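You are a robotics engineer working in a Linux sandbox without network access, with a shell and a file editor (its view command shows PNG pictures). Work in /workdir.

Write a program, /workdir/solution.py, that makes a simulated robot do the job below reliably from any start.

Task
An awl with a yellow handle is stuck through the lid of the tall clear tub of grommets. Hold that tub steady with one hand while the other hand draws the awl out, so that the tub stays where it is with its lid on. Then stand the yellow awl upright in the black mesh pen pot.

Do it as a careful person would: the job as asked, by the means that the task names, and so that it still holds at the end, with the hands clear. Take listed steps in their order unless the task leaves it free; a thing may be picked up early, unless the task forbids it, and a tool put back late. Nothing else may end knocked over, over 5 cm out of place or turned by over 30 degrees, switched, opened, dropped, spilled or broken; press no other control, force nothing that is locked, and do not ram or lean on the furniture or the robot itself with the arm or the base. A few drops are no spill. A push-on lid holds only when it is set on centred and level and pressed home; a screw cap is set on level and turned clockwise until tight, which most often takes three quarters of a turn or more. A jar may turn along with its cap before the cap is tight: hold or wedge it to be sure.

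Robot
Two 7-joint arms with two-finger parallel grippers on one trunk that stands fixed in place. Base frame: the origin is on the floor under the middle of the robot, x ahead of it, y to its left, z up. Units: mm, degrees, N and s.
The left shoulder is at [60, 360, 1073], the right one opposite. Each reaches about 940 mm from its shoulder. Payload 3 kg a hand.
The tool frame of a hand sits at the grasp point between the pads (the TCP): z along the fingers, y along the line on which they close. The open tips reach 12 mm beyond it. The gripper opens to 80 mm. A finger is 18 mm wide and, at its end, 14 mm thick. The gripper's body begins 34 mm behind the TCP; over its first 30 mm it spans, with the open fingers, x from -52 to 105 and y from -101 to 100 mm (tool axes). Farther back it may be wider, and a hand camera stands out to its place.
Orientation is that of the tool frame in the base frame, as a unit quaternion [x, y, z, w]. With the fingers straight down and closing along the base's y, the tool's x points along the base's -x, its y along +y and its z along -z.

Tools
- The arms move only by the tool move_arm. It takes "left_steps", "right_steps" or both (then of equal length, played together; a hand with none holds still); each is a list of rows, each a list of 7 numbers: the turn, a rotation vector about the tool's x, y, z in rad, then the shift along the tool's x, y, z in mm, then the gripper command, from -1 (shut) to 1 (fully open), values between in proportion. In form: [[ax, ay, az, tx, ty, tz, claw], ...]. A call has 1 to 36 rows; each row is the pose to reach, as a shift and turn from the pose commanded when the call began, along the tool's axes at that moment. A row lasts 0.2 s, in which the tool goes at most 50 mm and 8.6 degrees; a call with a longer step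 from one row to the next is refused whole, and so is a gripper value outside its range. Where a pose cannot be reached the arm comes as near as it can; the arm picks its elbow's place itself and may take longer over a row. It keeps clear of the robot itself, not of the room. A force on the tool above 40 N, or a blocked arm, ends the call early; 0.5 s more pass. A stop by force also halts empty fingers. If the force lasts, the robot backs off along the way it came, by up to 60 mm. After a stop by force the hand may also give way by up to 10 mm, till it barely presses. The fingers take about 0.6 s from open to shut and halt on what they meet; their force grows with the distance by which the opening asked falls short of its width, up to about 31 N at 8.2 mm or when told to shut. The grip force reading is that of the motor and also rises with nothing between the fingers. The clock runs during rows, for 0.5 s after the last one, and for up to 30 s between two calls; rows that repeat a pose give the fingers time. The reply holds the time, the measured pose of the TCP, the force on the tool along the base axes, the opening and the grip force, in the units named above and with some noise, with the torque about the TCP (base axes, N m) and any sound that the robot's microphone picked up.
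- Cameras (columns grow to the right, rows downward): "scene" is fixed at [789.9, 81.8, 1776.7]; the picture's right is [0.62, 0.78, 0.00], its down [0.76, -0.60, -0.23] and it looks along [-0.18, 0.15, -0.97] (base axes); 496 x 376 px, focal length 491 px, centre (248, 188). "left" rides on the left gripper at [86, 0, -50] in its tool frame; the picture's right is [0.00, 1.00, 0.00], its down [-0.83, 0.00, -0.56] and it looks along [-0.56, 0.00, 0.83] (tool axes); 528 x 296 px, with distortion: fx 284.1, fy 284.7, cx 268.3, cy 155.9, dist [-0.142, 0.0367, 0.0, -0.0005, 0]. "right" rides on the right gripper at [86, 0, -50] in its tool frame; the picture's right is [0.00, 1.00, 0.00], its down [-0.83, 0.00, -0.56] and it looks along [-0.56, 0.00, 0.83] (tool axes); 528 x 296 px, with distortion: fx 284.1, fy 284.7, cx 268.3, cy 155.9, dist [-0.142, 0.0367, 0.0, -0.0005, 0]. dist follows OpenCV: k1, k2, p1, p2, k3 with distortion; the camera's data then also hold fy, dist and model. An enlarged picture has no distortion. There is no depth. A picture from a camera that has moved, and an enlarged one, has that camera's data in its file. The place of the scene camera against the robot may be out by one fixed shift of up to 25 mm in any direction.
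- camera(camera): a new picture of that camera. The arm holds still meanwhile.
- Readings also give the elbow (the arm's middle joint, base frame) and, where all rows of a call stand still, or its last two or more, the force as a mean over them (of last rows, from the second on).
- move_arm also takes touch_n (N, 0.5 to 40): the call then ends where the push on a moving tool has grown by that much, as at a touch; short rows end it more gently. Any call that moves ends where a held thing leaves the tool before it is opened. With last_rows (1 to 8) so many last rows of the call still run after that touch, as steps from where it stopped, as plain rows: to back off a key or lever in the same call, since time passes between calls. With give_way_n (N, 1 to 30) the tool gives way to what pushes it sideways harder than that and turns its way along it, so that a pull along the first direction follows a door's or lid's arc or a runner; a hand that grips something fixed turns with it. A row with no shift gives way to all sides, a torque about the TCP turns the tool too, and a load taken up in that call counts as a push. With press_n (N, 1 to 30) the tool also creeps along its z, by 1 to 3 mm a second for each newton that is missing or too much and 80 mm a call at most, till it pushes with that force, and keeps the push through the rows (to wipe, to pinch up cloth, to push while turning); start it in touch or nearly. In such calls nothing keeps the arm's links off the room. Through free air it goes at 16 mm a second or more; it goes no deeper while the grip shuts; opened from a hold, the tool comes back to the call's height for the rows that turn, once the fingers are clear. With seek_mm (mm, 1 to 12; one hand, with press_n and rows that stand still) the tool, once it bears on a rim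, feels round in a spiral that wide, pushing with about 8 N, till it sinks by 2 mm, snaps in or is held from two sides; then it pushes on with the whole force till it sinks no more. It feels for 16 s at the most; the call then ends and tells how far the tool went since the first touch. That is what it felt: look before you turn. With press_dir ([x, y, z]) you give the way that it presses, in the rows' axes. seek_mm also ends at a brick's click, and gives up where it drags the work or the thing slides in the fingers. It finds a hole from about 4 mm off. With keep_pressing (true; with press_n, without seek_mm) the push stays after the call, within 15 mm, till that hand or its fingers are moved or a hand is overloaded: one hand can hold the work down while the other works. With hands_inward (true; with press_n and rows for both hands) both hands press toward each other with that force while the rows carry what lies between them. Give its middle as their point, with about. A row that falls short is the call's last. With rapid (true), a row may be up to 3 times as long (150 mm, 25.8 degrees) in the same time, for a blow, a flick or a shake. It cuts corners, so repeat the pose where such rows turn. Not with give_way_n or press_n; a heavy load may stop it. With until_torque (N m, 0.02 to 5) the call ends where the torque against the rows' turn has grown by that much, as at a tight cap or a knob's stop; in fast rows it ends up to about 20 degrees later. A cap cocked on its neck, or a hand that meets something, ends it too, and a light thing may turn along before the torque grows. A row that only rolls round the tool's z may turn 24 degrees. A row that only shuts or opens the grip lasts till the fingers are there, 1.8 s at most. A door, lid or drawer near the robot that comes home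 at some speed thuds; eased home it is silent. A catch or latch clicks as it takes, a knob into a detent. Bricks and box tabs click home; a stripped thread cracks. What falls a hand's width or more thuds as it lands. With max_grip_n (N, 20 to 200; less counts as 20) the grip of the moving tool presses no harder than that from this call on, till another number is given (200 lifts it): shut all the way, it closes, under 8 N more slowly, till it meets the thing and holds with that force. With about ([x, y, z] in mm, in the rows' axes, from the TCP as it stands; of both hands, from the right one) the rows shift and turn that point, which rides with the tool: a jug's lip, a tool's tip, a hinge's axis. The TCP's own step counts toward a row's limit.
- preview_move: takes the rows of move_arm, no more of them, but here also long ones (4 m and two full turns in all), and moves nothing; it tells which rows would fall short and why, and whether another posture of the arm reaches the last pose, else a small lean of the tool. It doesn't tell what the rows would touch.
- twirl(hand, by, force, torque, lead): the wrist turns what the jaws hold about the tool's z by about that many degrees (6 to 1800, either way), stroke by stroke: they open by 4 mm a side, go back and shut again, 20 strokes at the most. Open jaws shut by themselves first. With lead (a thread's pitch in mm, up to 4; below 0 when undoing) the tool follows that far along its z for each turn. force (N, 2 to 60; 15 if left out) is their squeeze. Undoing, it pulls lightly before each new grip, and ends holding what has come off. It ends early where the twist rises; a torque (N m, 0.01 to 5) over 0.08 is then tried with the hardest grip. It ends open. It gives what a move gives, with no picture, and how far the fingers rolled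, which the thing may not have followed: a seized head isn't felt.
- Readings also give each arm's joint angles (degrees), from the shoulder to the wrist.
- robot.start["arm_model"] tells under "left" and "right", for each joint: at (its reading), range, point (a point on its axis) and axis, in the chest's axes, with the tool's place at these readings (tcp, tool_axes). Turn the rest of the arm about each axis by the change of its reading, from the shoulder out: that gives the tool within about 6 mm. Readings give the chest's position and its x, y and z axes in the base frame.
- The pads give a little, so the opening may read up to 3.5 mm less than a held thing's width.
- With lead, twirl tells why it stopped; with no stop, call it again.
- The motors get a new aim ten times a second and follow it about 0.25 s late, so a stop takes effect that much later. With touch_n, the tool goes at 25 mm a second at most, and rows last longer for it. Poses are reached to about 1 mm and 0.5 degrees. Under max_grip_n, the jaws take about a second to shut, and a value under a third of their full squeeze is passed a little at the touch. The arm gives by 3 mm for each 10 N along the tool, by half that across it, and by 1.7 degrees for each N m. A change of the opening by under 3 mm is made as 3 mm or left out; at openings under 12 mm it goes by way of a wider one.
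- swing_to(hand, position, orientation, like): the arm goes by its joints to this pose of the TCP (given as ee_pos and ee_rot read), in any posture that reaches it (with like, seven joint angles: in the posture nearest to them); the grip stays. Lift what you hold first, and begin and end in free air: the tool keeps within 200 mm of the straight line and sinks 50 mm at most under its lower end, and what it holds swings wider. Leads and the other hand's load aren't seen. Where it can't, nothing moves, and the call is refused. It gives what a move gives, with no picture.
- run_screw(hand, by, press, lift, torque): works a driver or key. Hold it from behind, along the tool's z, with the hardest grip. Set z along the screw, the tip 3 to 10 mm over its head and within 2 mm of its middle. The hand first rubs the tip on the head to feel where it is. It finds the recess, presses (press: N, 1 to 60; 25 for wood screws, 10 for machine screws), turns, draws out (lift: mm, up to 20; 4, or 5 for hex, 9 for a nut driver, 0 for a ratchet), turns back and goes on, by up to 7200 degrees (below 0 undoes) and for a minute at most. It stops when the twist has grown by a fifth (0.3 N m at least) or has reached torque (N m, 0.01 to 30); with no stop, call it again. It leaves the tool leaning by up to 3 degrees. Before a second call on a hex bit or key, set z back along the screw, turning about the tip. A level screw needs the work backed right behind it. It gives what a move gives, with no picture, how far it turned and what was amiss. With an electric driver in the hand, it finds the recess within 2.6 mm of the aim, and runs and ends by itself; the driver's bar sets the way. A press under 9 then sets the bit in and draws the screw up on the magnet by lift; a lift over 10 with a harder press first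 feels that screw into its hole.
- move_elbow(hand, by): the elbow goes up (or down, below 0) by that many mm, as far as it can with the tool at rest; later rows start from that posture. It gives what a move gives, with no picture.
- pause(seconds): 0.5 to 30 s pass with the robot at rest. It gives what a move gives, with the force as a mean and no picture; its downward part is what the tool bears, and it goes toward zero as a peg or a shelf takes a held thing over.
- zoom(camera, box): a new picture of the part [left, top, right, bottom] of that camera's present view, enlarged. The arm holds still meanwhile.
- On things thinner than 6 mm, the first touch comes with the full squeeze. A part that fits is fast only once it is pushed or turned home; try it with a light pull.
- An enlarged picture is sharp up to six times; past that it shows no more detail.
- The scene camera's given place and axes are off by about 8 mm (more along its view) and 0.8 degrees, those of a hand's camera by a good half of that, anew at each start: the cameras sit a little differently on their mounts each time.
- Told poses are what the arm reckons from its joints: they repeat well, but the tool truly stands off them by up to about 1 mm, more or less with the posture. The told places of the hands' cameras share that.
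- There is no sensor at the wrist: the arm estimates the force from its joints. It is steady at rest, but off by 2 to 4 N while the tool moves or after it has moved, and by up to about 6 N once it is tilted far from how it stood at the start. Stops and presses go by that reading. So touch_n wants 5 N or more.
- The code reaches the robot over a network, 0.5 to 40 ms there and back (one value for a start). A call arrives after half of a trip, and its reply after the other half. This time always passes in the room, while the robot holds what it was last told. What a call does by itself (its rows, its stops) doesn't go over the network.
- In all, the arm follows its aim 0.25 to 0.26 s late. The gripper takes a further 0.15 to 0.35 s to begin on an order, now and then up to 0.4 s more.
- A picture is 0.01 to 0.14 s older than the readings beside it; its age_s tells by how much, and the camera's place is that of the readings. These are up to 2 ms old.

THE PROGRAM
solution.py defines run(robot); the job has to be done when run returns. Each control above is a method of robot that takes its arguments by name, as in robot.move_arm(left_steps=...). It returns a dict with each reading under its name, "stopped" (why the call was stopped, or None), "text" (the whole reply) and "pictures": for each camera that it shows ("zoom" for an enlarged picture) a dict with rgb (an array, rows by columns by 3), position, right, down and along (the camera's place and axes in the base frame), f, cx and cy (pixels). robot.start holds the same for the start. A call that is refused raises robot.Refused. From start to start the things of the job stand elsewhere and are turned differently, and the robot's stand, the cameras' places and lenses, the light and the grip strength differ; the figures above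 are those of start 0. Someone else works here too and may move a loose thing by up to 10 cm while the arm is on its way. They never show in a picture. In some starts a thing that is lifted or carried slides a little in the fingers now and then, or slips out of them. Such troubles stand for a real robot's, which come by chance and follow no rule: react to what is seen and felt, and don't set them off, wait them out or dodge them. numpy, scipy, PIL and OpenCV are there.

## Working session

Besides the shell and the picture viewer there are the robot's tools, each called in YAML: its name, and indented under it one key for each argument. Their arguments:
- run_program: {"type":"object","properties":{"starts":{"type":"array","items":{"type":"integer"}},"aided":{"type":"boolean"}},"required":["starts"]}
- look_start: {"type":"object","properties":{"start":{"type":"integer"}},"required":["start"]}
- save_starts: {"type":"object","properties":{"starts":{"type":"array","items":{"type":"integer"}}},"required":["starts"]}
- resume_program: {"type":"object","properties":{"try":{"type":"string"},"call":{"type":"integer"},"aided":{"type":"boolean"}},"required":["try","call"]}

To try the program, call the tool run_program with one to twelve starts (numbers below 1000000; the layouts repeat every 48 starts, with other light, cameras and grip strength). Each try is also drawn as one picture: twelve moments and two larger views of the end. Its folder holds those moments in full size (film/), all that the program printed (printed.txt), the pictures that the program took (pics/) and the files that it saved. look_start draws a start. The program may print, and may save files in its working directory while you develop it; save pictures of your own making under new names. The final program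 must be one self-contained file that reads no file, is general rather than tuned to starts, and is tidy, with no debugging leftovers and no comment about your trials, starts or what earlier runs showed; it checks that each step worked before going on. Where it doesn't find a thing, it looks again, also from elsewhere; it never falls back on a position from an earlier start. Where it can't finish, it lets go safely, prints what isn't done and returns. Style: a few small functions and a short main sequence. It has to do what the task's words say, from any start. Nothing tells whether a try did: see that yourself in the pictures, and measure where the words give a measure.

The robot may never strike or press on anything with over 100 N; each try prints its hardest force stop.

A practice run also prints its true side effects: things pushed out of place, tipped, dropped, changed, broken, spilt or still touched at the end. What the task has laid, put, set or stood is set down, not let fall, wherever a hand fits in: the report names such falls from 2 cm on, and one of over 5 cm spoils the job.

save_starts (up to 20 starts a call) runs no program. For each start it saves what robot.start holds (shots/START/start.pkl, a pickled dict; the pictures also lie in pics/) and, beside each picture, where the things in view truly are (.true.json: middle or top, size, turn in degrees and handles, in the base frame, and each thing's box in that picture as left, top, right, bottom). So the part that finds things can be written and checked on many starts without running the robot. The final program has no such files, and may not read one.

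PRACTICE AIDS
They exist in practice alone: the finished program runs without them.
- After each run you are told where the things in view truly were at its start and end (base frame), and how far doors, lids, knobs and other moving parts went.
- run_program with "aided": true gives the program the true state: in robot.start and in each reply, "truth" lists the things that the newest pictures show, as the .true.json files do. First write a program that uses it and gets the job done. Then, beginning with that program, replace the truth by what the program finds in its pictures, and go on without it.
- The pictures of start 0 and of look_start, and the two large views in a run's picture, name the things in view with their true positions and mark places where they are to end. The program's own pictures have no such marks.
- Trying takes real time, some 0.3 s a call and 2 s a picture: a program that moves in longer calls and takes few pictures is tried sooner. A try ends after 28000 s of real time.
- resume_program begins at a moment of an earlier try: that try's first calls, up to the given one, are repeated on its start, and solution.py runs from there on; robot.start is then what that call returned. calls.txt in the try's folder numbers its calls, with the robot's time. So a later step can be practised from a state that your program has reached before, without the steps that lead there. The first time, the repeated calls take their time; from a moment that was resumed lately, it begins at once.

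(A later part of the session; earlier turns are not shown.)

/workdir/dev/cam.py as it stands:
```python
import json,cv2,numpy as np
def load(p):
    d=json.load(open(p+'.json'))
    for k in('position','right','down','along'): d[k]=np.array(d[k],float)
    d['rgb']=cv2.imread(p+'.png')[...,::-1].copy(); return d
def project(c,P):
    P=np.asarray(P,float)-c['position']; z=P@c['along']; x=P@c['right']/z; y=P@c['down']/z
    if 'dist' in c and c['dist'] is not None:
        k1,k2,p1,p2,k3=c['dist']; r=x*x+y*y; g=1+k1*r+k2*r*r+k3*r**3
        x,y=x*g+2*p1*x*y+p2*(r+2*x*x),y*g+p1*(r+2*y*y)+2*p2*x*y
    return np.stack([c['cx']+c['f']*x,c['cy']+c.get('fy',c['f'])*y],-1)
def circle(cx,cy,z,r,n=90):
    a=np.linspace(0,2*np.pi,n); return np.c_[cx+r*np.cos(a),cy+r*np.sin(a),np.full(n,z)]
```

View /workdir/pics/a.png

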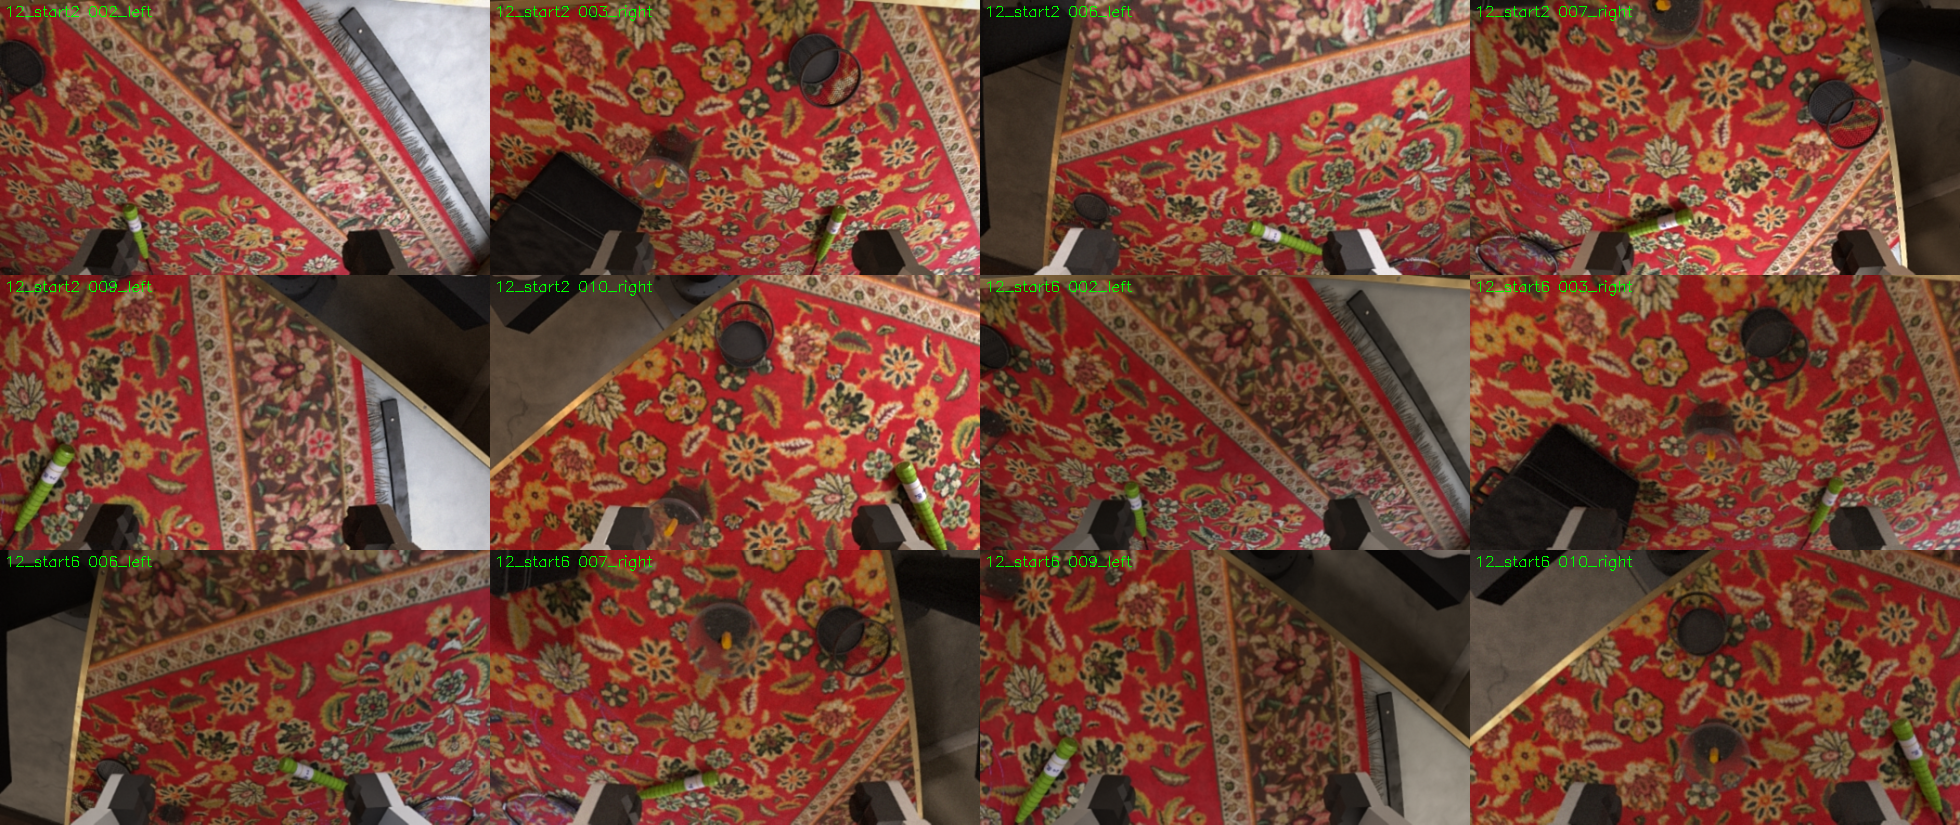

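```bash
cd /workdir; cat > dev/vis.py <<'E'
import itertools, numpy as np, cv2
from scipy.optimize import least_squares
from scipy.spatial.transform import Rotation as Rot
from scipy.ndimage import map_coordinates

class View:
    def __init__(s,pic,hand,fix=np.zeros(6)):
        s.pic,s.hand=pic,hand
        s.pos,s.axes=s.pose(fix)
    def pose(s,fix):
        axes=np.c_[s.pic['right'],s.pic['down'],s.pic['along']]
        return s.pic['position']+axes@fix[:3], axes@Rot.from_rotvec(fix[3:],degrees=True).as_matrix()
    def pixels(s,P):
        c=s.pic; d=(P-s.pos)@s.axes
        z=np.maximum(d[...,2],1e-3); x,y=d[...,0]/z,d[...,1]/z
        r=x*x+y*y; k1,k2,p1,p2,k3=c['dist'] if 'dist' in c else np.zeros(5)
        g=1+k1*r+k2*r*r+k3*r**3
        u=c['cx']+c['f']*(x*g+2*p1*x*y+p2*(r+2*x*x))-HALF
        v=c['cy']+c.get('fy',c['f'])*(y*g+p1*(r+2*y*y)+2*p2*x*y)-HALF
        hidden=(r>2)|(y>0.28)
        return np.where(hidden,-9,u).astype(np.float32),v.astype(np.float32)
    def sample(s,img,P):
        u,v=s.pixels(P)
        return cv2.remap(img,u,v,cv2.INTER_LINEAR,borderValue=np.nan)
HALF=0.5
def grid(xs,ys,z):
    X,Y=np.meshgrid(xs,ys,indexing='ij'); return np.stack([X,Y,np.full_like(X,z)],-1)

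def calibrate(views,z0=760.,sz=20):
    step=2.; P=grid(np.arange(350,950,step),np.arange(-550,550,step),z0)
    maps=[]
    for v in views:
        g=v.pic['rgb'][...,1].astype(np.float32)
        g=np.log(g+10); g=g-cv2.GaussianBlur(g,(0,0),10)
        m=v.sample(g,P); ok=cv2.erode(np.isfinite(m).astype(np.uint8),np.ones((25,25),np.uint8))
        maps.append((np.clip(128+100*np.nan_to_num(m),0,255).astype(np.uint8),ok))
    pairs=[]
    for i,j in itertools.combinations(range(len(views)),2):
        a=cv2.goodFeaturesToTrack(maps[i][0],150,0.1,12,mask=maps[i][1]&maps[j][1])
        if a is None: continue
        b,st,err=cv2.calcOpticalFlowPyrLK(maps[i][0],maps[j][0],a,None,winSize=(21,21),maxLevel=2)
        k=(st[:,0]==1)&(err[:,0]<20)
        A,B=[P[0,0]+step*np.c_[p[k,0,::-1],np.zeros(k.sum())] for p in(a,b)]
        pairs.append((i,j,(A-views[i].pos)@views[i].axes,(B-views[j].pos)@views[j].axes))
    def ground(v,rays,x):
        pos,axes=v.pose(x[:6] if v.hand=='left' else x[6:12]); d=rays@axes.T
        return pos[:2]+d[:,:2]*(z0+x[12]-pos[2])/d[:,2:]
    sig=np.array(([3]*3+[.3]*3)*2+[sz])
    def res(x):
        return np.concatenate([(ground(views[i],a,x)-ground(views[j],b,x)).ravel() for i,j,a,b in pairs]+[x/sig])
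    r=least_squares(res,np.zeros(13),loss='soft_l1',f_scale=1)
    r=least_squares(res,r.x,loss='cauchy',f_scale=1.5)
    return r.x,np.median(abs(res(np.zeros(13)))),np.median(abs(r.fun)),len(r.fun)//2
E
cat > dev/t1.py <<'E'
import sys,glob,time; sys.path.insert(0,'/workdir/dev')
from cam import load
import vis; from vis import *
np.set_printoptions(precision=2,suppress=True,linewidth=200)
for half in (0.5,0):
  vis.HALF=half
  for s in range(12):
    fs=sorted(glob.glob(f'/workdir/runs/012_start{s}/pics/*.png'))[3:]
    V=[View(load(f[:-4]),f.split('_')[-1][:-4]) for f in fs]
    t=time.time(); x,a,b,n=calibrate(V); print(s,x[:3],x[3:6],x[6:9],x[9:12],'dz %.2f res %.2f->%.2f n %d t %.1f'%(x[12],a,b,n,time.time()-t))
E
python3 dev/t1.py
```

```text
0 [1.1  0.33 1.81] [-0.46 -0.36 -0.02] [-0.17 -1.46  6.67] [ 0.26 -0.38  0.86] dz 0.90 res 3.85->0.25 n 1498 t 0.3
1 [ -6.27   1.41 -10.15] [ 0.06  0.68 -0.  ] [ 3.41  3.18 -4.54] [-0.12 -0.29  0.08] dz 0.51 res 3.09->0.17 n 1487 t 0.3
2 [ 1.9  -0.35  4.32] [-0.23  0.2  -0.2 ] [-6.01 -1.37  2.17] [-0.05 -0.03  0.06] dz 0.81 res 4.95->0.17 n 1623 t 0.3
3 [1.45 1.44 4.53] [-0.21 -0.5  -0.04] [ 0.24  0.15 -6.4 ] [ 0.35 -0.23  0.39] dz 1.08 res 3.10->0.31 n 1527 t 0.3
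4 [-3.51 -2.08  0.21] [-0.29 -0.08  0.43] [ 3.25 -1.7  -1.56] [-0.31 -0.26  0.56] dz -1.17 res 3.37->0.25 n 1511 t 0.3
5 [-2.12  6.06 -4.17] [ 0.7   0.3  -0.46] [-0.18  4.41 -6.56] [ 0.4  -0.05  0.57] dz 1.68 res 1.34->0.22 n 1412 t 0.3
6 [-1.56 -0.02 -4.76] [0.44 0.51 0.02] [-4.13 -1.61  7.28] [-0.67  0.58 -0.11] dz -0.55 res 4.32->0.15 n 1588 t 0.3
7 [1.78 1.53 6.82] [-0.24  0.04 -0.28] [-4.38 -1.86 -0.59] [-0.17  0.08 -0.04] dz 1.24 res 3.96->0.38 n 1474 t 0.3
8 [ 1.4  -2.64  3.72] [-0.18 -0.05 -0.07] [ 3.   -0.15 -2.94] [ 0.11 -0.48 -0.04] dz -1.13 res 1.20->0.17 n 1488 t 0.2
9 [ 0.03  1.25 -0.85] [-0.59 -0.35 -0.22] [-2.34 -3.26  1.16] [-0.12  0.48 -0.21] dz 0.35 res 5.23->0.16 n 1470 t 0.3
10 [1.72 1.32 9.97] [ 0.07  0.44 -0.13] [ 2.43  2.99 10.63] [ 0.43 -0.31 -0.17] dz 0.85 res 4.65->0.17 n 1518 t 0.2
11 [ 4.5   2.24 -3.39] [-0.04 -0.05  0.19] [-0.05 -0.79 -5.69] [ 0.74 -0.61 -0.42] dz -0.01 res 5.06->0.22 n 1394 t 0.3
0 [1.33 0.63 1.49] [-0.52 -0.28 -0.04] [ 0.11 -1.36  6.85] [ 0.17 -0.31  0.86] dz 0.87 res 3.59->0.26 n 1512 t 0.3
1 [ -5.89   1.75 -10.44] [ 0.    0.74 -0.02] [ 3.64  3.37 -4.43] [-0.19 -0.22  0.09] dz 0.51 res 3.37->0.18 n 1503 t 0.3
2 [ 2.17 -0.12  4.03] [-0.3   0.27 -0.22] [-5.67 -1.28  2.3 ] [-0.13  0.03  0.07] dz 0.79 res 5.48->0.18 n 1652 t 0.3
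3 [1.75 1.85 4.21] [-0.26 -0.43 -0.05] [ 0.52  0.36 -6.24] [ 0.28 -0.16  0.39] dz 1.05 res 3.16->0.31 n 1545 t 0.3
4 [-3.21 -1.77  0.01] [-0.35 -0.01  0.41] [ 3.57 -1.54 -1.37] [-0.39 -0.2   0.56] dz -1.22 res 3.94->0.25 n 1517 t 0.3
5 [-1.86  6.38 -4.38] [ 0.64  0.37 -0.47] [ 0.11  4.56 -6.32] [0.32 0.02 0.58] dz 1.61 res 1.73->0.21 n 1399 t 0.2
6 [-1.32  0.22 -5.05] [0.37 0.59 0.01] [-3.78 -1.47  7.41] [-0.75  0.64 -0.11] dz -0.59 res 4.21->0.16 n 1627 t 0.2
7 [2.11 1.82 6.48] [-0.31  0.11 -0.29] [-4.   -1.7  -0.63] [-0.25  0.13 -0.03] dz 1.24 res 4.11->0.39 n 1507 t 0.3
8 [ 1.65 -2.43  3.51] [-0.25  0.03 -0.08] [ 3.38  0.   -2.79] [ 0.03 -0.43 -0.03] dz -1.17 res 1.27->0.18 n 1488 t 0.2
9 [ 0.27  1.55 -1.17] [-0.65 -0.27 -0.24] [-2.06 -3.08  1.3 ] [-0.2   0.55 -0.2 ] dz 0.34 res 5.69->0.17 n 1410 t 0.3
10 [1.97 1.57 9.68] [ 0.01  0.51 -0.14] [ 2.72  3.1  10.81] [ 0.34 -0.24 -0.16] dz 0.83 res 5.36->0.17 n 1484 t 0.2
11 [ 4.84  2.53 -3.61] [-0.11  0.02  0.18] [ 0.29 -0.66 -5.5 ] [ 0.66 -0.55 -0.41] dz -0.04 res 5.63->0.23 n 1407 t 0.3
```

```bash
cd /workdir; ls; ls dev; cat dev/lib.py; cat dev/kin.py
```

```text
dev
pics
runs
shots
solution.py
start0
tab.py
cam.py
e1.py
e2.py
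e3.py
e4.py
e5.py
e6.py
e7.py
kin.py
layouts.py
lib.py
mos.py
plan1.py
t1.py
vis.py
import numpy as np, cv2
from scipy.spatial.transform import Rotation as Rot

def frame(z, x):
    z=np.array(z,float); z/=np.linalg.norm(z)
    x=np.array(x,float); x-=z*(x@z); x/=np.linalg.norm(x)
    return Rot.from_matrix(np.c_[x,np.cross(z,x),z])

class Rig:
    def __init__(s, robot):
        s.r=robot; s.last=robot.start; s.claw={'left':1.0,'right':1.0}
    def pose(s,h):
        return np.array(s.last[h+'_ee_pos'],float), Rot.from_quat(s.last[h+'_ee_rot'])
    def rows(s,h,p,R,claw=None,step=40,deg=7.5,n=None):
        p0,R0=s.pose(h)
        d=R0.inv().apply(np.array(p,float)-p0); w=(R0.inv()*R).as_rotvec()
        n=n or max(1,int(np.ceil(max(np.linalg.norm(d)/step,np.degrees(np.linalg.norm(w))/deg))))
        c=s.claw[h] if claw is None else claw
        return [[*(w*k/n),*(d*k/n),c] for k in range(1,n+1)]
    def go(s,h,p,R,claw=None,step=40,deg=7.5,**kw):
        if claw is not None: s.claw[h]=claw
        while True:
            rows=s.rows(h,p,R,claw,step,deg)
            s.last=s.r.move_arm(**{h+'_steps':[[float(v) for v in r] for r in rows[:36]]},**kw)
            if len(rows)<=36 or s.last['stopped']: break
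        p1,R1=s.pose(h)
        print(h,'at',p1,'err',np.round(p1-p,1),round(np.degrees((R1.inv()*R).magnitude()),1),'F',s.last[h+'_contact_force'],'gap',s.last[h+'_finger_gap'],'stop',s.last['stopped'],'q',s.last[h+'_joint angles'])
        return s.last
    def preview(s,h,p,R):
        return s.r.preview_move(**{h+'_steps':[[float(v) for v in r] for r in s.rows(h,p,R)[:36]]})['text']
def truth(rep,name):
    t=rep['truth']
    if isinstance(t,dict): t=t.get('things',t)
    for x in t:
        if x['name']==name: return x
import numpy as np, pickle
from scipy.spatial.transform import Rotation as Rot
UP=np.array([0,0,1.])
def turn(axis,a):
    K=np.array([[0,-axis[2],axis[1]],[axis[2],0,-axis[0]],[-axis[1],axis[0],0]])
    return np.eye(3)+np.sin(a)*K+(1-np.cos(a))*K@K
class Arm:
    def __init__(s,start,h):
        m=start['arm_model'][h]; c=np.array(start['chest position'])
        s.at=np.array(m['at']); s.lo,s.hi=np.array(m['range']).T
        s.pt=np.array(m['point'])+c; s.ax=np.array(m['axis']); s.ax/=np.linalg.norm(s.ax,axis=1)[:,None]
        s.tcp=np.array(m['tcp'])+c; s.R=np.array(m['tool_axes']).T; s.h=h
    def fk(s,q):
        R=np.eye(3); t=np.zeros(3); P=[];A=[];Rs=[]
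        for p,a,d in zip(s.pt,s.ax,np.radians(q-s.at)):
            P.append(R@p+t); A.append(R@a)
            Q=turn(a,d); t=t+R@(p-Q@p); R=R@Q
        return R@s.tcp+t,R@s.R,np.array(P),np.array(A)
    def ik(s,p,R,seed,it=40):
        q=np.array(seed,float); seed=q.copy()
        for i in range(it):
            p1,R1,P,A=s.fk(q)
            e=np.r_[(p-p1)/300,Rot.from_matrix(R@R1.T).as_rotvec()]
            J=np.vstack([np.cross(A,p1-P).T/300,A.T])
            Ji=J.T@np.linalg.inv(J@J.T+1e-3*np.eye(6))
            n=np.radians(seed-q)*np.array([0,0,1,0,0.1,0,0])*(0.3 if i<it-10 else 0)
            dq=np.degrees(Ji@e+n-Ji@(J@n)); dq*=min(1,25/max(1e-9,abs(dq).max()))
            q=np.clip(q+dq,s.lo+4,s.hi-4)
        return q,np.linalg.norm(e)*300
def tool(az,tilt,flip=False):
    """fingers point along azimuth az, tilt deg from straight down; camera below/behind unless flip"""
    a,t=np.radians([az,tilt]); u=np.array([np.cos(a),np.sin(a),0])
    z=u*np.sin(t)-UP*np.cos(t); x=-u*np.cos(t)-UP*np.sin(t)
    if flip: x=-x
    return np.c_[x,np.cross(z,x),z]
```

```bash
cd /workdir; cat dev/vis.py; cat dev/t1.py; cat dev/plan1.py; cat dev/cam.py; cat dev/mos.py; cat dev/layouts.py; cat dev/e7.py
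```

```text
import itertools, numpy as np, cv2
from scipy.optimize import least_squares
from scipy.spatial.transform import Rotation as Rot
from scipy.ndimage import map_coordinates

class View:
    def __init__(s,pic,hand,fix=np.zeros(6)):
        s.pic,s.hand=pic,hand
        s.pos,s.axes=s.pose(fix)
    def pose(s,fix):
        axes=np.c_[s.pic['right'],s.pic['down'],s.pic['along']]
        return s.pic['position']+axes@fix[:3], axes@Rot.from_rotvec(fix[3:],degrees=True).as_matrix()
    def pixels(s,P):
        c=s.pic; d=(P-s.pos)@s.axes
        z=np.maximum(d[...,2],1e-3); x,y=d[...,0]/z,d[...,1]/z
        r=x*x+y*y; k1,k2,p1,p2,k3=c['dist'] if 'dist' in c else np.zeros(5)
        g=1+k1*r+k2*r*r+k3*r**3
        u=c['cx']+c['f']*(x*g+2*p1*x*y+p2*(r+2*x*x))-HALF
        v=c['cy']+c.get('fy',c['f'])*(y*g+p1*(r+2*y*y)+2*p2*x*y)-HALF
        hidden=(r>2)|(y>0.28)
        return np.where(hidden,-9,u).astype(np.float32),v.astype(np.float32)
    def sample(s,img,P):
        u,v=s.pixels(P)
        return cv2.remap(img,u,v,cv2.INTER_LINEAR,borderValue=np.nan)
HALF=0.5
def grid(xs,ys,z):
    X,Y=np.meshgrid(xs,ys,indexing='ij'); return np.stack([X,Y,np.full_like(X,z)],-1)

def calibrate(views,z0=760.,sz=20):
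    step=2.; P=grid(np.arange(350,950,step),np.arange(-550,550,step),z0)
    maps=[]
    for v in views:
        g=v.pic['rgb'][...,1].astype(np.float32)
        g=np.log(g+10); g=g-cv2.GaussianBlur(g,(0,0),10)
        m=v.sample(g,P); ok=cv2.erode(np.isfinite(m).astype(np.uint8),np.ones((25,25),np.uint8))
        maps.append((np.clip(128+100*np.nan_to_num(m),0,255).astype(np.uint8),ok))
    pairs=[]
    for i,j in itertools.combinations(range(len(views)),2):
        a=cv2.goodFeaturesToTrack(maps[i][0],150,0.1,12,mask=maps[i][1]&maps[j][1])
        if a is None: continue
        b,st,err=cv2.calcOpticalFlowPyrLK(maps[i][0],maps[j][0],a,None,winSize=(21,21),maxLevel=2)
        k=(st[:,0]==1)&(err[:,0]<20)
        A,B=[P[0,0]+step*np.c_[p[k,0,::-1],np.zeros(k.sum())] for p in(a,b)]
        pairs.append((i,j,(A-views[i].pos)@views[i].axes,(B-views[j].pos)@views[j].axes))
    def ground(v,rays,x):
        pos,axes=v.pose(x[:6] if v.hand=='left' else x[6:12]); d=rays@axes.T
        return pos[:2]+d[:,:2]*(z0+x[12]-pos[2])/d[:,2:]
    sig=np.array(([3]*3+[.3]*3)*2+[sz])
    def res(x):
        return np.concatenate([(ground(views[i],a,x)-ground(views[j],b,x)).ravel() for i,j,a,b in pairs]+[x/sig])
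    r=least_squares(res,np.zeros(13),loss='soft_l1',f_scale=1)
    r=least_squares(res,r.x,loss='cauchy',f_scale=1.5)
    return r.x,np.median(abs(res(np.zeros(13)))),np.median(abs(r.fun)),len(r.fun)//2
import sys,glob,time; sys.path.insert(0,'/workdir/dev')
from cam import load
import vis; from vis import *
np.set_printoptions(precision=2,suppress=True,linewidth=200)
for half in (0.5,0):
  vis.HALF=half
  for s in range(12):
    fs=sorted(glob.glob(f'/workdir/runs/012_start{s}/pics/*.png'))[3:]
    V=[View(load(f[:-4]),f.split('_')[-1][:-4]) for f in fs]
    t=time.time(); x,a,b,n=calibrate(V); print(s,x[:3],x[3:6],x[6:9],x[9:12],'dz %.2f res %.2f->%.2f n %d t %.1f'%(x[12],a,b,n,time.time()-t))
import sys; sys.path.insert(0,'/workdir/dev')
from kin import *
from layouts import layout
d=pickle.load(open('/workdir/shots/0/start.pkl','rb'))
arms={h:Arm(d,h) for h in('left','right')}; SIDE={'left':-1,'right':1}
HAND=np.array([[0,y,z,28] for y in(-78,-39,0,39,78) for z in(-56,-88)]+[[91,0,-67,24],[0,0,-140,48],[0,0,-200,48],[0,0,-250,48]],float)
def balls(a,q):
    p,R,P,A=a.fk(q); hub=P[4]+70*SIDE[a.h]*A[5]
    B=[np.c_[p+HAND[:,:3]@R.T,HAND[:,3]],[[*P[4],60]]]+[[[*(hub+(P[3]-hub)*f),58]] for f in(0,.25,.5,.75,1)]
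    return np.vstack(B)
def potgap(B,pot):
    r=np.maximum(np.linalg.norm(B[:,:2]-pot,axis=1)-40,0); z=np.maximum(B[:,2]-858,0)
    return (np.hypot(r,z)-B[:,3]).min()
def solve(a,p,R):
    out=[]
    az=np.degrees(np.arctan2(p[1]-a.pt[0][1],p[0]-60))*SIDE[a.h]
    for q5,q7 in((130,10),(-130,-10),(0,-170),(0,0)):
        q,e=a.ik(p,R,[az,35,0,100,q5,50,q7])
        if e<1.5: out.append(q)
    return out
def hold(tub,psi,mode):
    u=np.array([np.cos(np.radians(psi)),np.sin(np.radians(psi)),0])
    if mode=='grip': R=tool(psi,65,True); tip=np.r_[tub,788]-14*u
    else: R=tool(psi,65); tip=np.r_[tub,875]-28*u
    return tip-12*R[:,2],R,u
if __name__=='__main__':
  for s in map(int,sys.argv[2:]):
    tub,pot=layout(s); print('start',s,tub,pot)
    for h,a in arms.items():
        line=''
        for psi in range(-100,101,10):
            p,R,u=hold(tub,psi,sys.argv[1]); best=None
            for q in solve(a,p,R):
                B=balls(a,q); B2=B.copy(); B2[:,:3]-=45*u
                m=min(potgap(B,pot),potgap(B2,pot)); t=(B[11:,2]-B[11:,3]).min()-760; lim=min((q-a.lo).min(),(a.hi-q).min())
                sc=min(m,t,lim*2,(q[3]-25)*2)
                if best is None or sc>best[0]: best=(sc,m,t,lim,q)
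            if best and best[0]>12: line+=' %d:%d(%d)'%(psi,best[0],best[4][4])
        print('  ',h,line)
import json,cv2,numpy as np
def load(p):
    d=json.load(open(p+'.json'))
    for k in('position','right','down','along'): d[k]=np.array(d[k],float)
    d['rgb']=cv2.imread(p+'.png')[...,::-1].copy(); return d
def project(c,P):
    P=np.asarray(P,float)-c['position']; z=P@c['along']; x=P@c['right']/z; y=P@c['down']/z
    if 'dist' in c and c['dist'] is not None:
        k1,k2,p1,p2,k3=c['dist']; r=x*x+y*y; g=1+k1*r+k2*r*r+k3*r**3
        x,y=x*g+2*p1*x*y+p2*(r+2*x*x),y*g+p1*(r+2*y*y)+2*p2*x*y
    return np.stack([c['cx']+c['f']*x,c['cy']+c.get('fy',c['f'])*y],-1)
def circle(cx,cy,z,r,n=90):
    a=np.linspace(0,2*np.pi,n); return np.c_[cx+r*np.cos(a),cy+r*np.sin(a),np.full(n,z)]
import sys,cv2,numpy as np,os
out=sys.argv[1]; cols=int(sys.argv[2]); W=int(sys.argv[3]); fs=sys.argv[4:]
ims=[cv2.imread(f) for f in fs]
H=max(int(round(i.shape[0]*W/i.shape[1])) for i in ims); H=min(H,int(W*0.8))
t=[]
for f,i in zip(fs,ims):
    k=min(W/i.shape[1],H/i.shape[0]); i=cv2.resize(i,None,fx=k,fy=k,interpolation=cv2.INTER_CUBIC if k>1 else cv2.INTER_AREA)[:H,:W]
    c=np.zeros((H,W,3),np.uint8); c[:i.shape[0],:i.shape[1]]=i
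    p=f.split('/'); cv2.putText(c,(p[-3][-9:]+' ' if len(p)>2 else '')+p[-1][:-4],(4,16),0,0.5,(0,255,0),1); t.append(c)
while len(t)%cols: t.append(np.zeros((H,W,3),np.uint8))
cv2.imwrite(out,np.vstack([np.hstack(t[i:i+cols]) for i in range(0,len(t),cols)]))
import json,numpy as np
def layout(s):
    T={}
    for c in ['left','right','scene']:
        for t in json.load(open(f'/workdir/shots/{s%48}/pics/000_{c}.true.json'))['things']: T[t['name']]=t
    return np.array(T['tall tub']['centre'][:2]),np.array(T['pen pot']['centre'][:2])
if __name__=='__main__':
  L=np.array([60,360]);R=np.array([60,-360]);n=np.linalg.norm
  for s in range(48):
    t,p=layout(s)
    l=max(n(t-L),n(p-L)); r=max(n(t-R),n(p-R))
    print(s,t,p,'tubL %d tubR %d potL %d potR %d | L %d R %d best %s%d'%(n(t-L),n(t-R),n(p-L),n(p-R),l,r,'L' if l<r else 'R',min(l,r)),'sep %d az %d'%(n(p-t),np.degrees(np.arctan2(*(p-t)[::-1]))), '***' if min(l,r)>780 else '')
UP=np.array([0,0,1.])
def tool(az,tilt):
    a,t=np.radians([az,tilt]); u=np.array([np.cos(a),np.sin(a),0])
    z=u*np.sin(t)-UP*np.cos(t); x=-u*np.cos(t)-UP*np.sin(t)
    return Rot.from_matrix(np.c_[x,np.cross(z,x),z])
def run(robot):
    g=Rig(robot)
    for x,y,z,az,tilt in [(450,250,1130,0,0),(620,280,1130,-65,-5),(600,220,1130,35,-30)]:
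        T={'left':([x,y,z],tool(az,tilt)),'right':([x,-y,z],tool(-az,tilt))}
        n=max(len(g.rows(h,*T[h])) for h in T)
        g.last=robot.move_arm(**{h+'_steps':[[float(v) for v in r] for r in (g.rows(h,*T[h],n=n)+g.rows(h,*T[h],n=n)[-1:]*2)] for h in T})
        print(g.last['stopped'],[(g.last[h+'_ee_pos'],g.last[h+'_joint angles']) for h in T])
        for h in T: robot.camera(camera=h)
```

```bash
cd /workdir; python dev/mos.py /tmp/m.png 3 528 $(ls runs/012_start0/pics/*.png | tail -6) $(ls runs/012_start5/pics/*.png | tail -6); cat dev/e6.py; nproc; python -c "
import pickle;d=pickle.load(open('shots/0/start.pkl','rb'));print(d.keys());print(d['arm_model']['left']);print(d['arm_model']['right'])"
```

```text
def tubat(robot):
    t=truth(robot.camera(camera='right'),'tall tub'); return np.array(t['centre']),t['yaw'],t['tilt']
def run(robot):
    g=Rig(robot)
    up=np.array([0,0,1.])
    g.go('left',[450,420,1100],frame(-up,[-1,0,0]))
    first=True
    for thd,z0,psid,d in[(72,797,55,12),(72,797,45,12),(72,797,63,12),(64,787,55,10),(64,787,48,10)]:
        tub,_,_=tubat(robot) if not first else (np.array(truth(robot.start,'tall tub')['centre']),0,0)
        psi=np.radians(psid); u=np.array([np.cos(psi),np.sin(psi),0])
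        th=np.radians(thd); z=u*np.sin(th)-up*np.cos(th)
        RH=frame(z,up)
        tip=np.array([tub[0],tub[1],z0])-u*9*np.cos(th)
        if first: g.last=robot.swing_to(hand='right',position=list(tip-12*z+[0,0,130]-u*120),orientation=list(RH.as_quat()),like=[22.8, 20, -12.7, 135, 123.7, 70, 17.9])
        first=False
        g.go('right',tip-12*z-u*60,RH,claw=1)
        g.go('right',tip-12*z-u*d,RH,step=8)
        t,yaw,tilt=tubat(robot); print('==',thd,z0,psid,'pushed',(t-tub)@u,yaw,tilt)
        for gap in (76,73,70):
            r=robot.move_arm(right_steps=[[0,0,0,0,0,0,gap/40-1]]*8); g.last=r
            r2=robot.pause(seconds=8)
            t,yaw,tilt=tubat(robot); print('   ',gap,r['right_finger_gap'],r['right_gripper_force'],'later',r2['right_finger_gap'],r2['right_gripper_force'],round((t-tub)@u,1),yaw,tilt)
            if r2['right_gripper_force']<1: break
        p,_=g.pose('right'); g.go('right',p,RH,claw=1); g.go('right',p-u*50,RH)
2
dict_keys(['stopped', 'text', 't', 'left_ee_pos', 'left_ee_rot', 'left_contact_force', 'left_torque', 'left_finger_gap', 'left_gripper_force', 'left_joint angles', 'left_elbow', 'right_ee_pos', 'right_ee_rot', 'right_contact_force', 'right_torque', 'right_finger_gap', 'right_gripper_force', 'right_joint angles', 'right_elbow', 'chest position', 'chest axes', 'pictures', 'arm_model'])
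{'at': [4.09, -14.96, 5.24, 134.91, 1.54, 60.01, 8.33], 'range': [[-164.0, 164.0], [-99.0, 99.0], [-164.0, 164.0], [6.0, 174.0], [-164.0, 164.0], [-33.0, 179.0], [-209.0, 119.0]], 'point': [[60.0, 360.0, 0.0], [60.0, 360.0, 0.0], [-21.4, 365.8, 305.3], [57.3, 352.6, 326.5], [426.7, 296.0, 205.9], [426.7, 296.0, 205.9], [513.8, 283.2, 98.9]], 'axis': [[0.0, 0.0, -1.0], [0.0714, 0.9975, 0.0], [0.2575, -0.0184, -0.9661], [0.1591, 0.987, 0.0236], [-0.8568, 0.1262, 0.5], [0.1459, 0.9893, 0.0004], [0.0001, -0.0004, 1.0]], 'slides': [False, False, False, False, False, False, False], 'tcp': [513.8, 283.2, -1.1], 'tool_axes': [[-1.0, 0.001, 0.0001], [0.001, 1.0, 0.0004], [-0.0001, 0.0004, -1.0]]}
{'at': [40.33, -24.38, 8.28, 131.29, 3.58, 72.94, 46.77], 'range': [[-164.0, 164.0], [-99.0, 99.0], [-164.0, 164.0], [6.0, 174.0], [-164.0, 164.0], [-33.0, 179.0], [-209.0, 119.0]], 'point': [[60.0, -360.0, 0.0], [60.0, -360.0, 0.0], [-39.4, -444.4, 287.8], [9.6, -387.2, 321.5], [273.5, -98.4, 287.3], [273.5, -98.4, 287.3], [333.6, -34.2, 180.2]], 'axis': [[0.0, 0.0, 1.0], [-0.6472, 0.7623, 0.0], [-0.3147, -0.2672, 0.9108], [-0.7405, 0.6694, -0.0595], [0.6539, 0.6971, -0.2941], [-0.7293, 0.6842, 0.0003], [-0.0007, -0.0004, -1.0]], 'slides': [False, False, False, False, False, False, False], 'tcp': [333.5, -34.3, 80.2], 'tool_axes': [[-1.0, -0.0011, 0.0007], [-0.0011, 1.0, -0.0004], [-0.0007, -0.0004, -1.0]]}
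```

View /tmp/m.png

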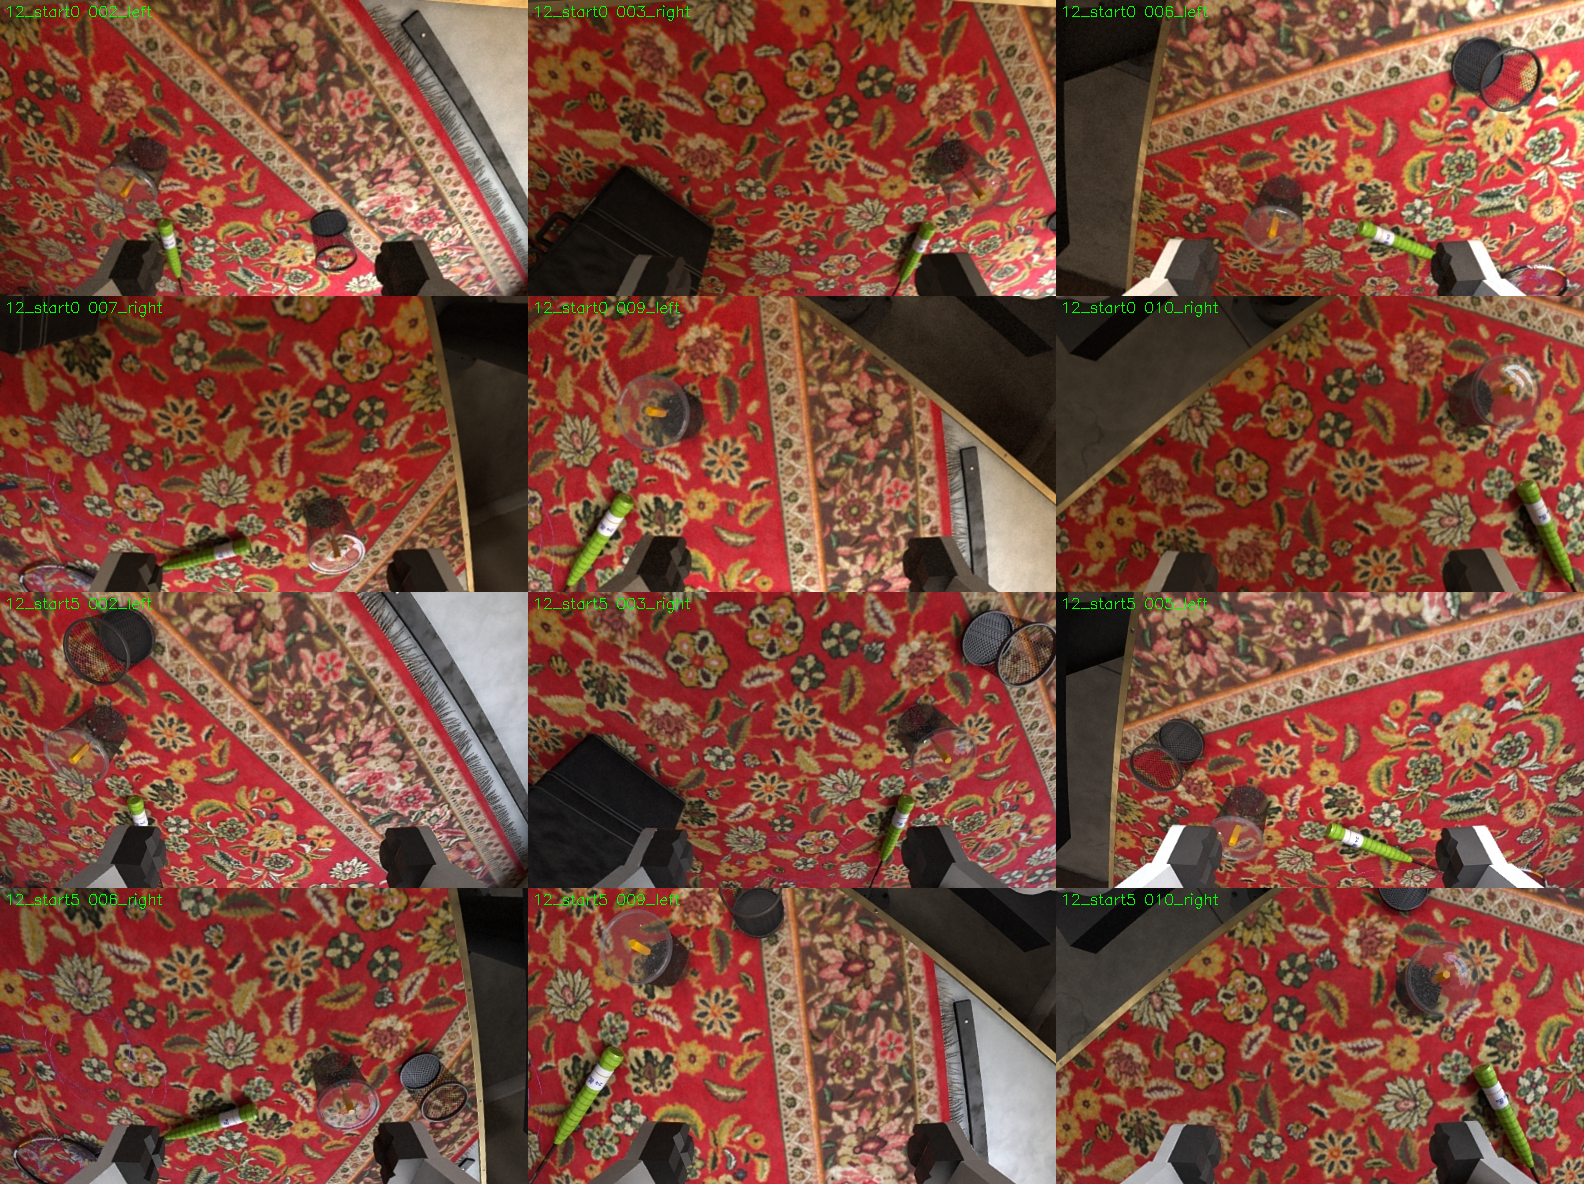

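```bash
cd /workdir; sed -i '/print(g.last/d' dev/e7.py; cat dev/lib.py dev/e7.py > solution.py; ls runs/012_start0 runs/012_start0/pics; cat runs/012_start0/printed.txt | tail -5 | cut -c1-400; cat shots/0/pics/000_left.true.json | head -c 1500
```

```text
runs/012_start0:
calls.txt
film
film.png
pics
printed.txt
solution.py

runs/012_start0/pics:
000_left.json
000_left.png
000_right.json
000_right.png
000_scene.json
000_scene.png
002_left.json
002_left.png
003_right.json
003_right.png
006_left.json
006_left.png
007_right.json
007_right.png
009_left.json
009_left.png
010_right.json
010_right.png
None [([450.0, 249.7, 1129.6], [6.7, -27.6, 7.8, 137.5, 3.8, 70.0, 12.3]), ([449.6, -250.4, 1129.7], [27.8, -27.9, -10.5, 137.4, -5.2, 70.1, 20.2])]
None [([619.7, 280.9, 1130.8], [8.9, 2.6, 0.5, 105.9, -4.3, 74.3, -54.2]), ([620.2, -279.9, 1130.2], [30.5, 2.9, -21.6, 105.8, -3.0, 74.1, -54.8])]
None [([600.2, 219.9, 1129.6], [10.5, 14.0, -4.0, 90.6, 20.4, 98.3, 40.4]), ([599.3, -220.2, 1130.5], [32.2, 15.9, -29.3, 89.9, 25.4, 100.7, 36.4])]
{"time_s": 0.0, "things": [{"name": "tall tub", "centre": [650.0, 28.0, 812.0], "size": [92.0, 92.0, 104.0], "yaw": -90.0, "tilt": 0, "foot_top_z": [760.0, 864.0], "box": [36, 118, 131, 210]}, {"name": "grommet awl", "centre": [649.0, 28.0, 819.0], "size": [11.0, 12.0, 111.0], "yaw": -70.0, "tilt": 2, "foot_top_z": [764.0, 875.0], "box": [61, 143, 104, 190]}, {"name": "pen pot", "centre": [829.0, 380.0, 809.0], "size": [80.0, 80.0, 98.0], "yaw": -151.0, "tilt": 0, "foot_top_z": [760.0, 858.0], "box": [298, 207, 355, 282]}, {"name": "tall tub lid", "centre": [650.0, 28.0, 863.0], "size": [98.0, 98.0, 9.0], "yaw": -90.0, "tilt": 0, "foot_top_z": [858.0, 867.0], "box": [32, 148, 108, 212]}]}
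```

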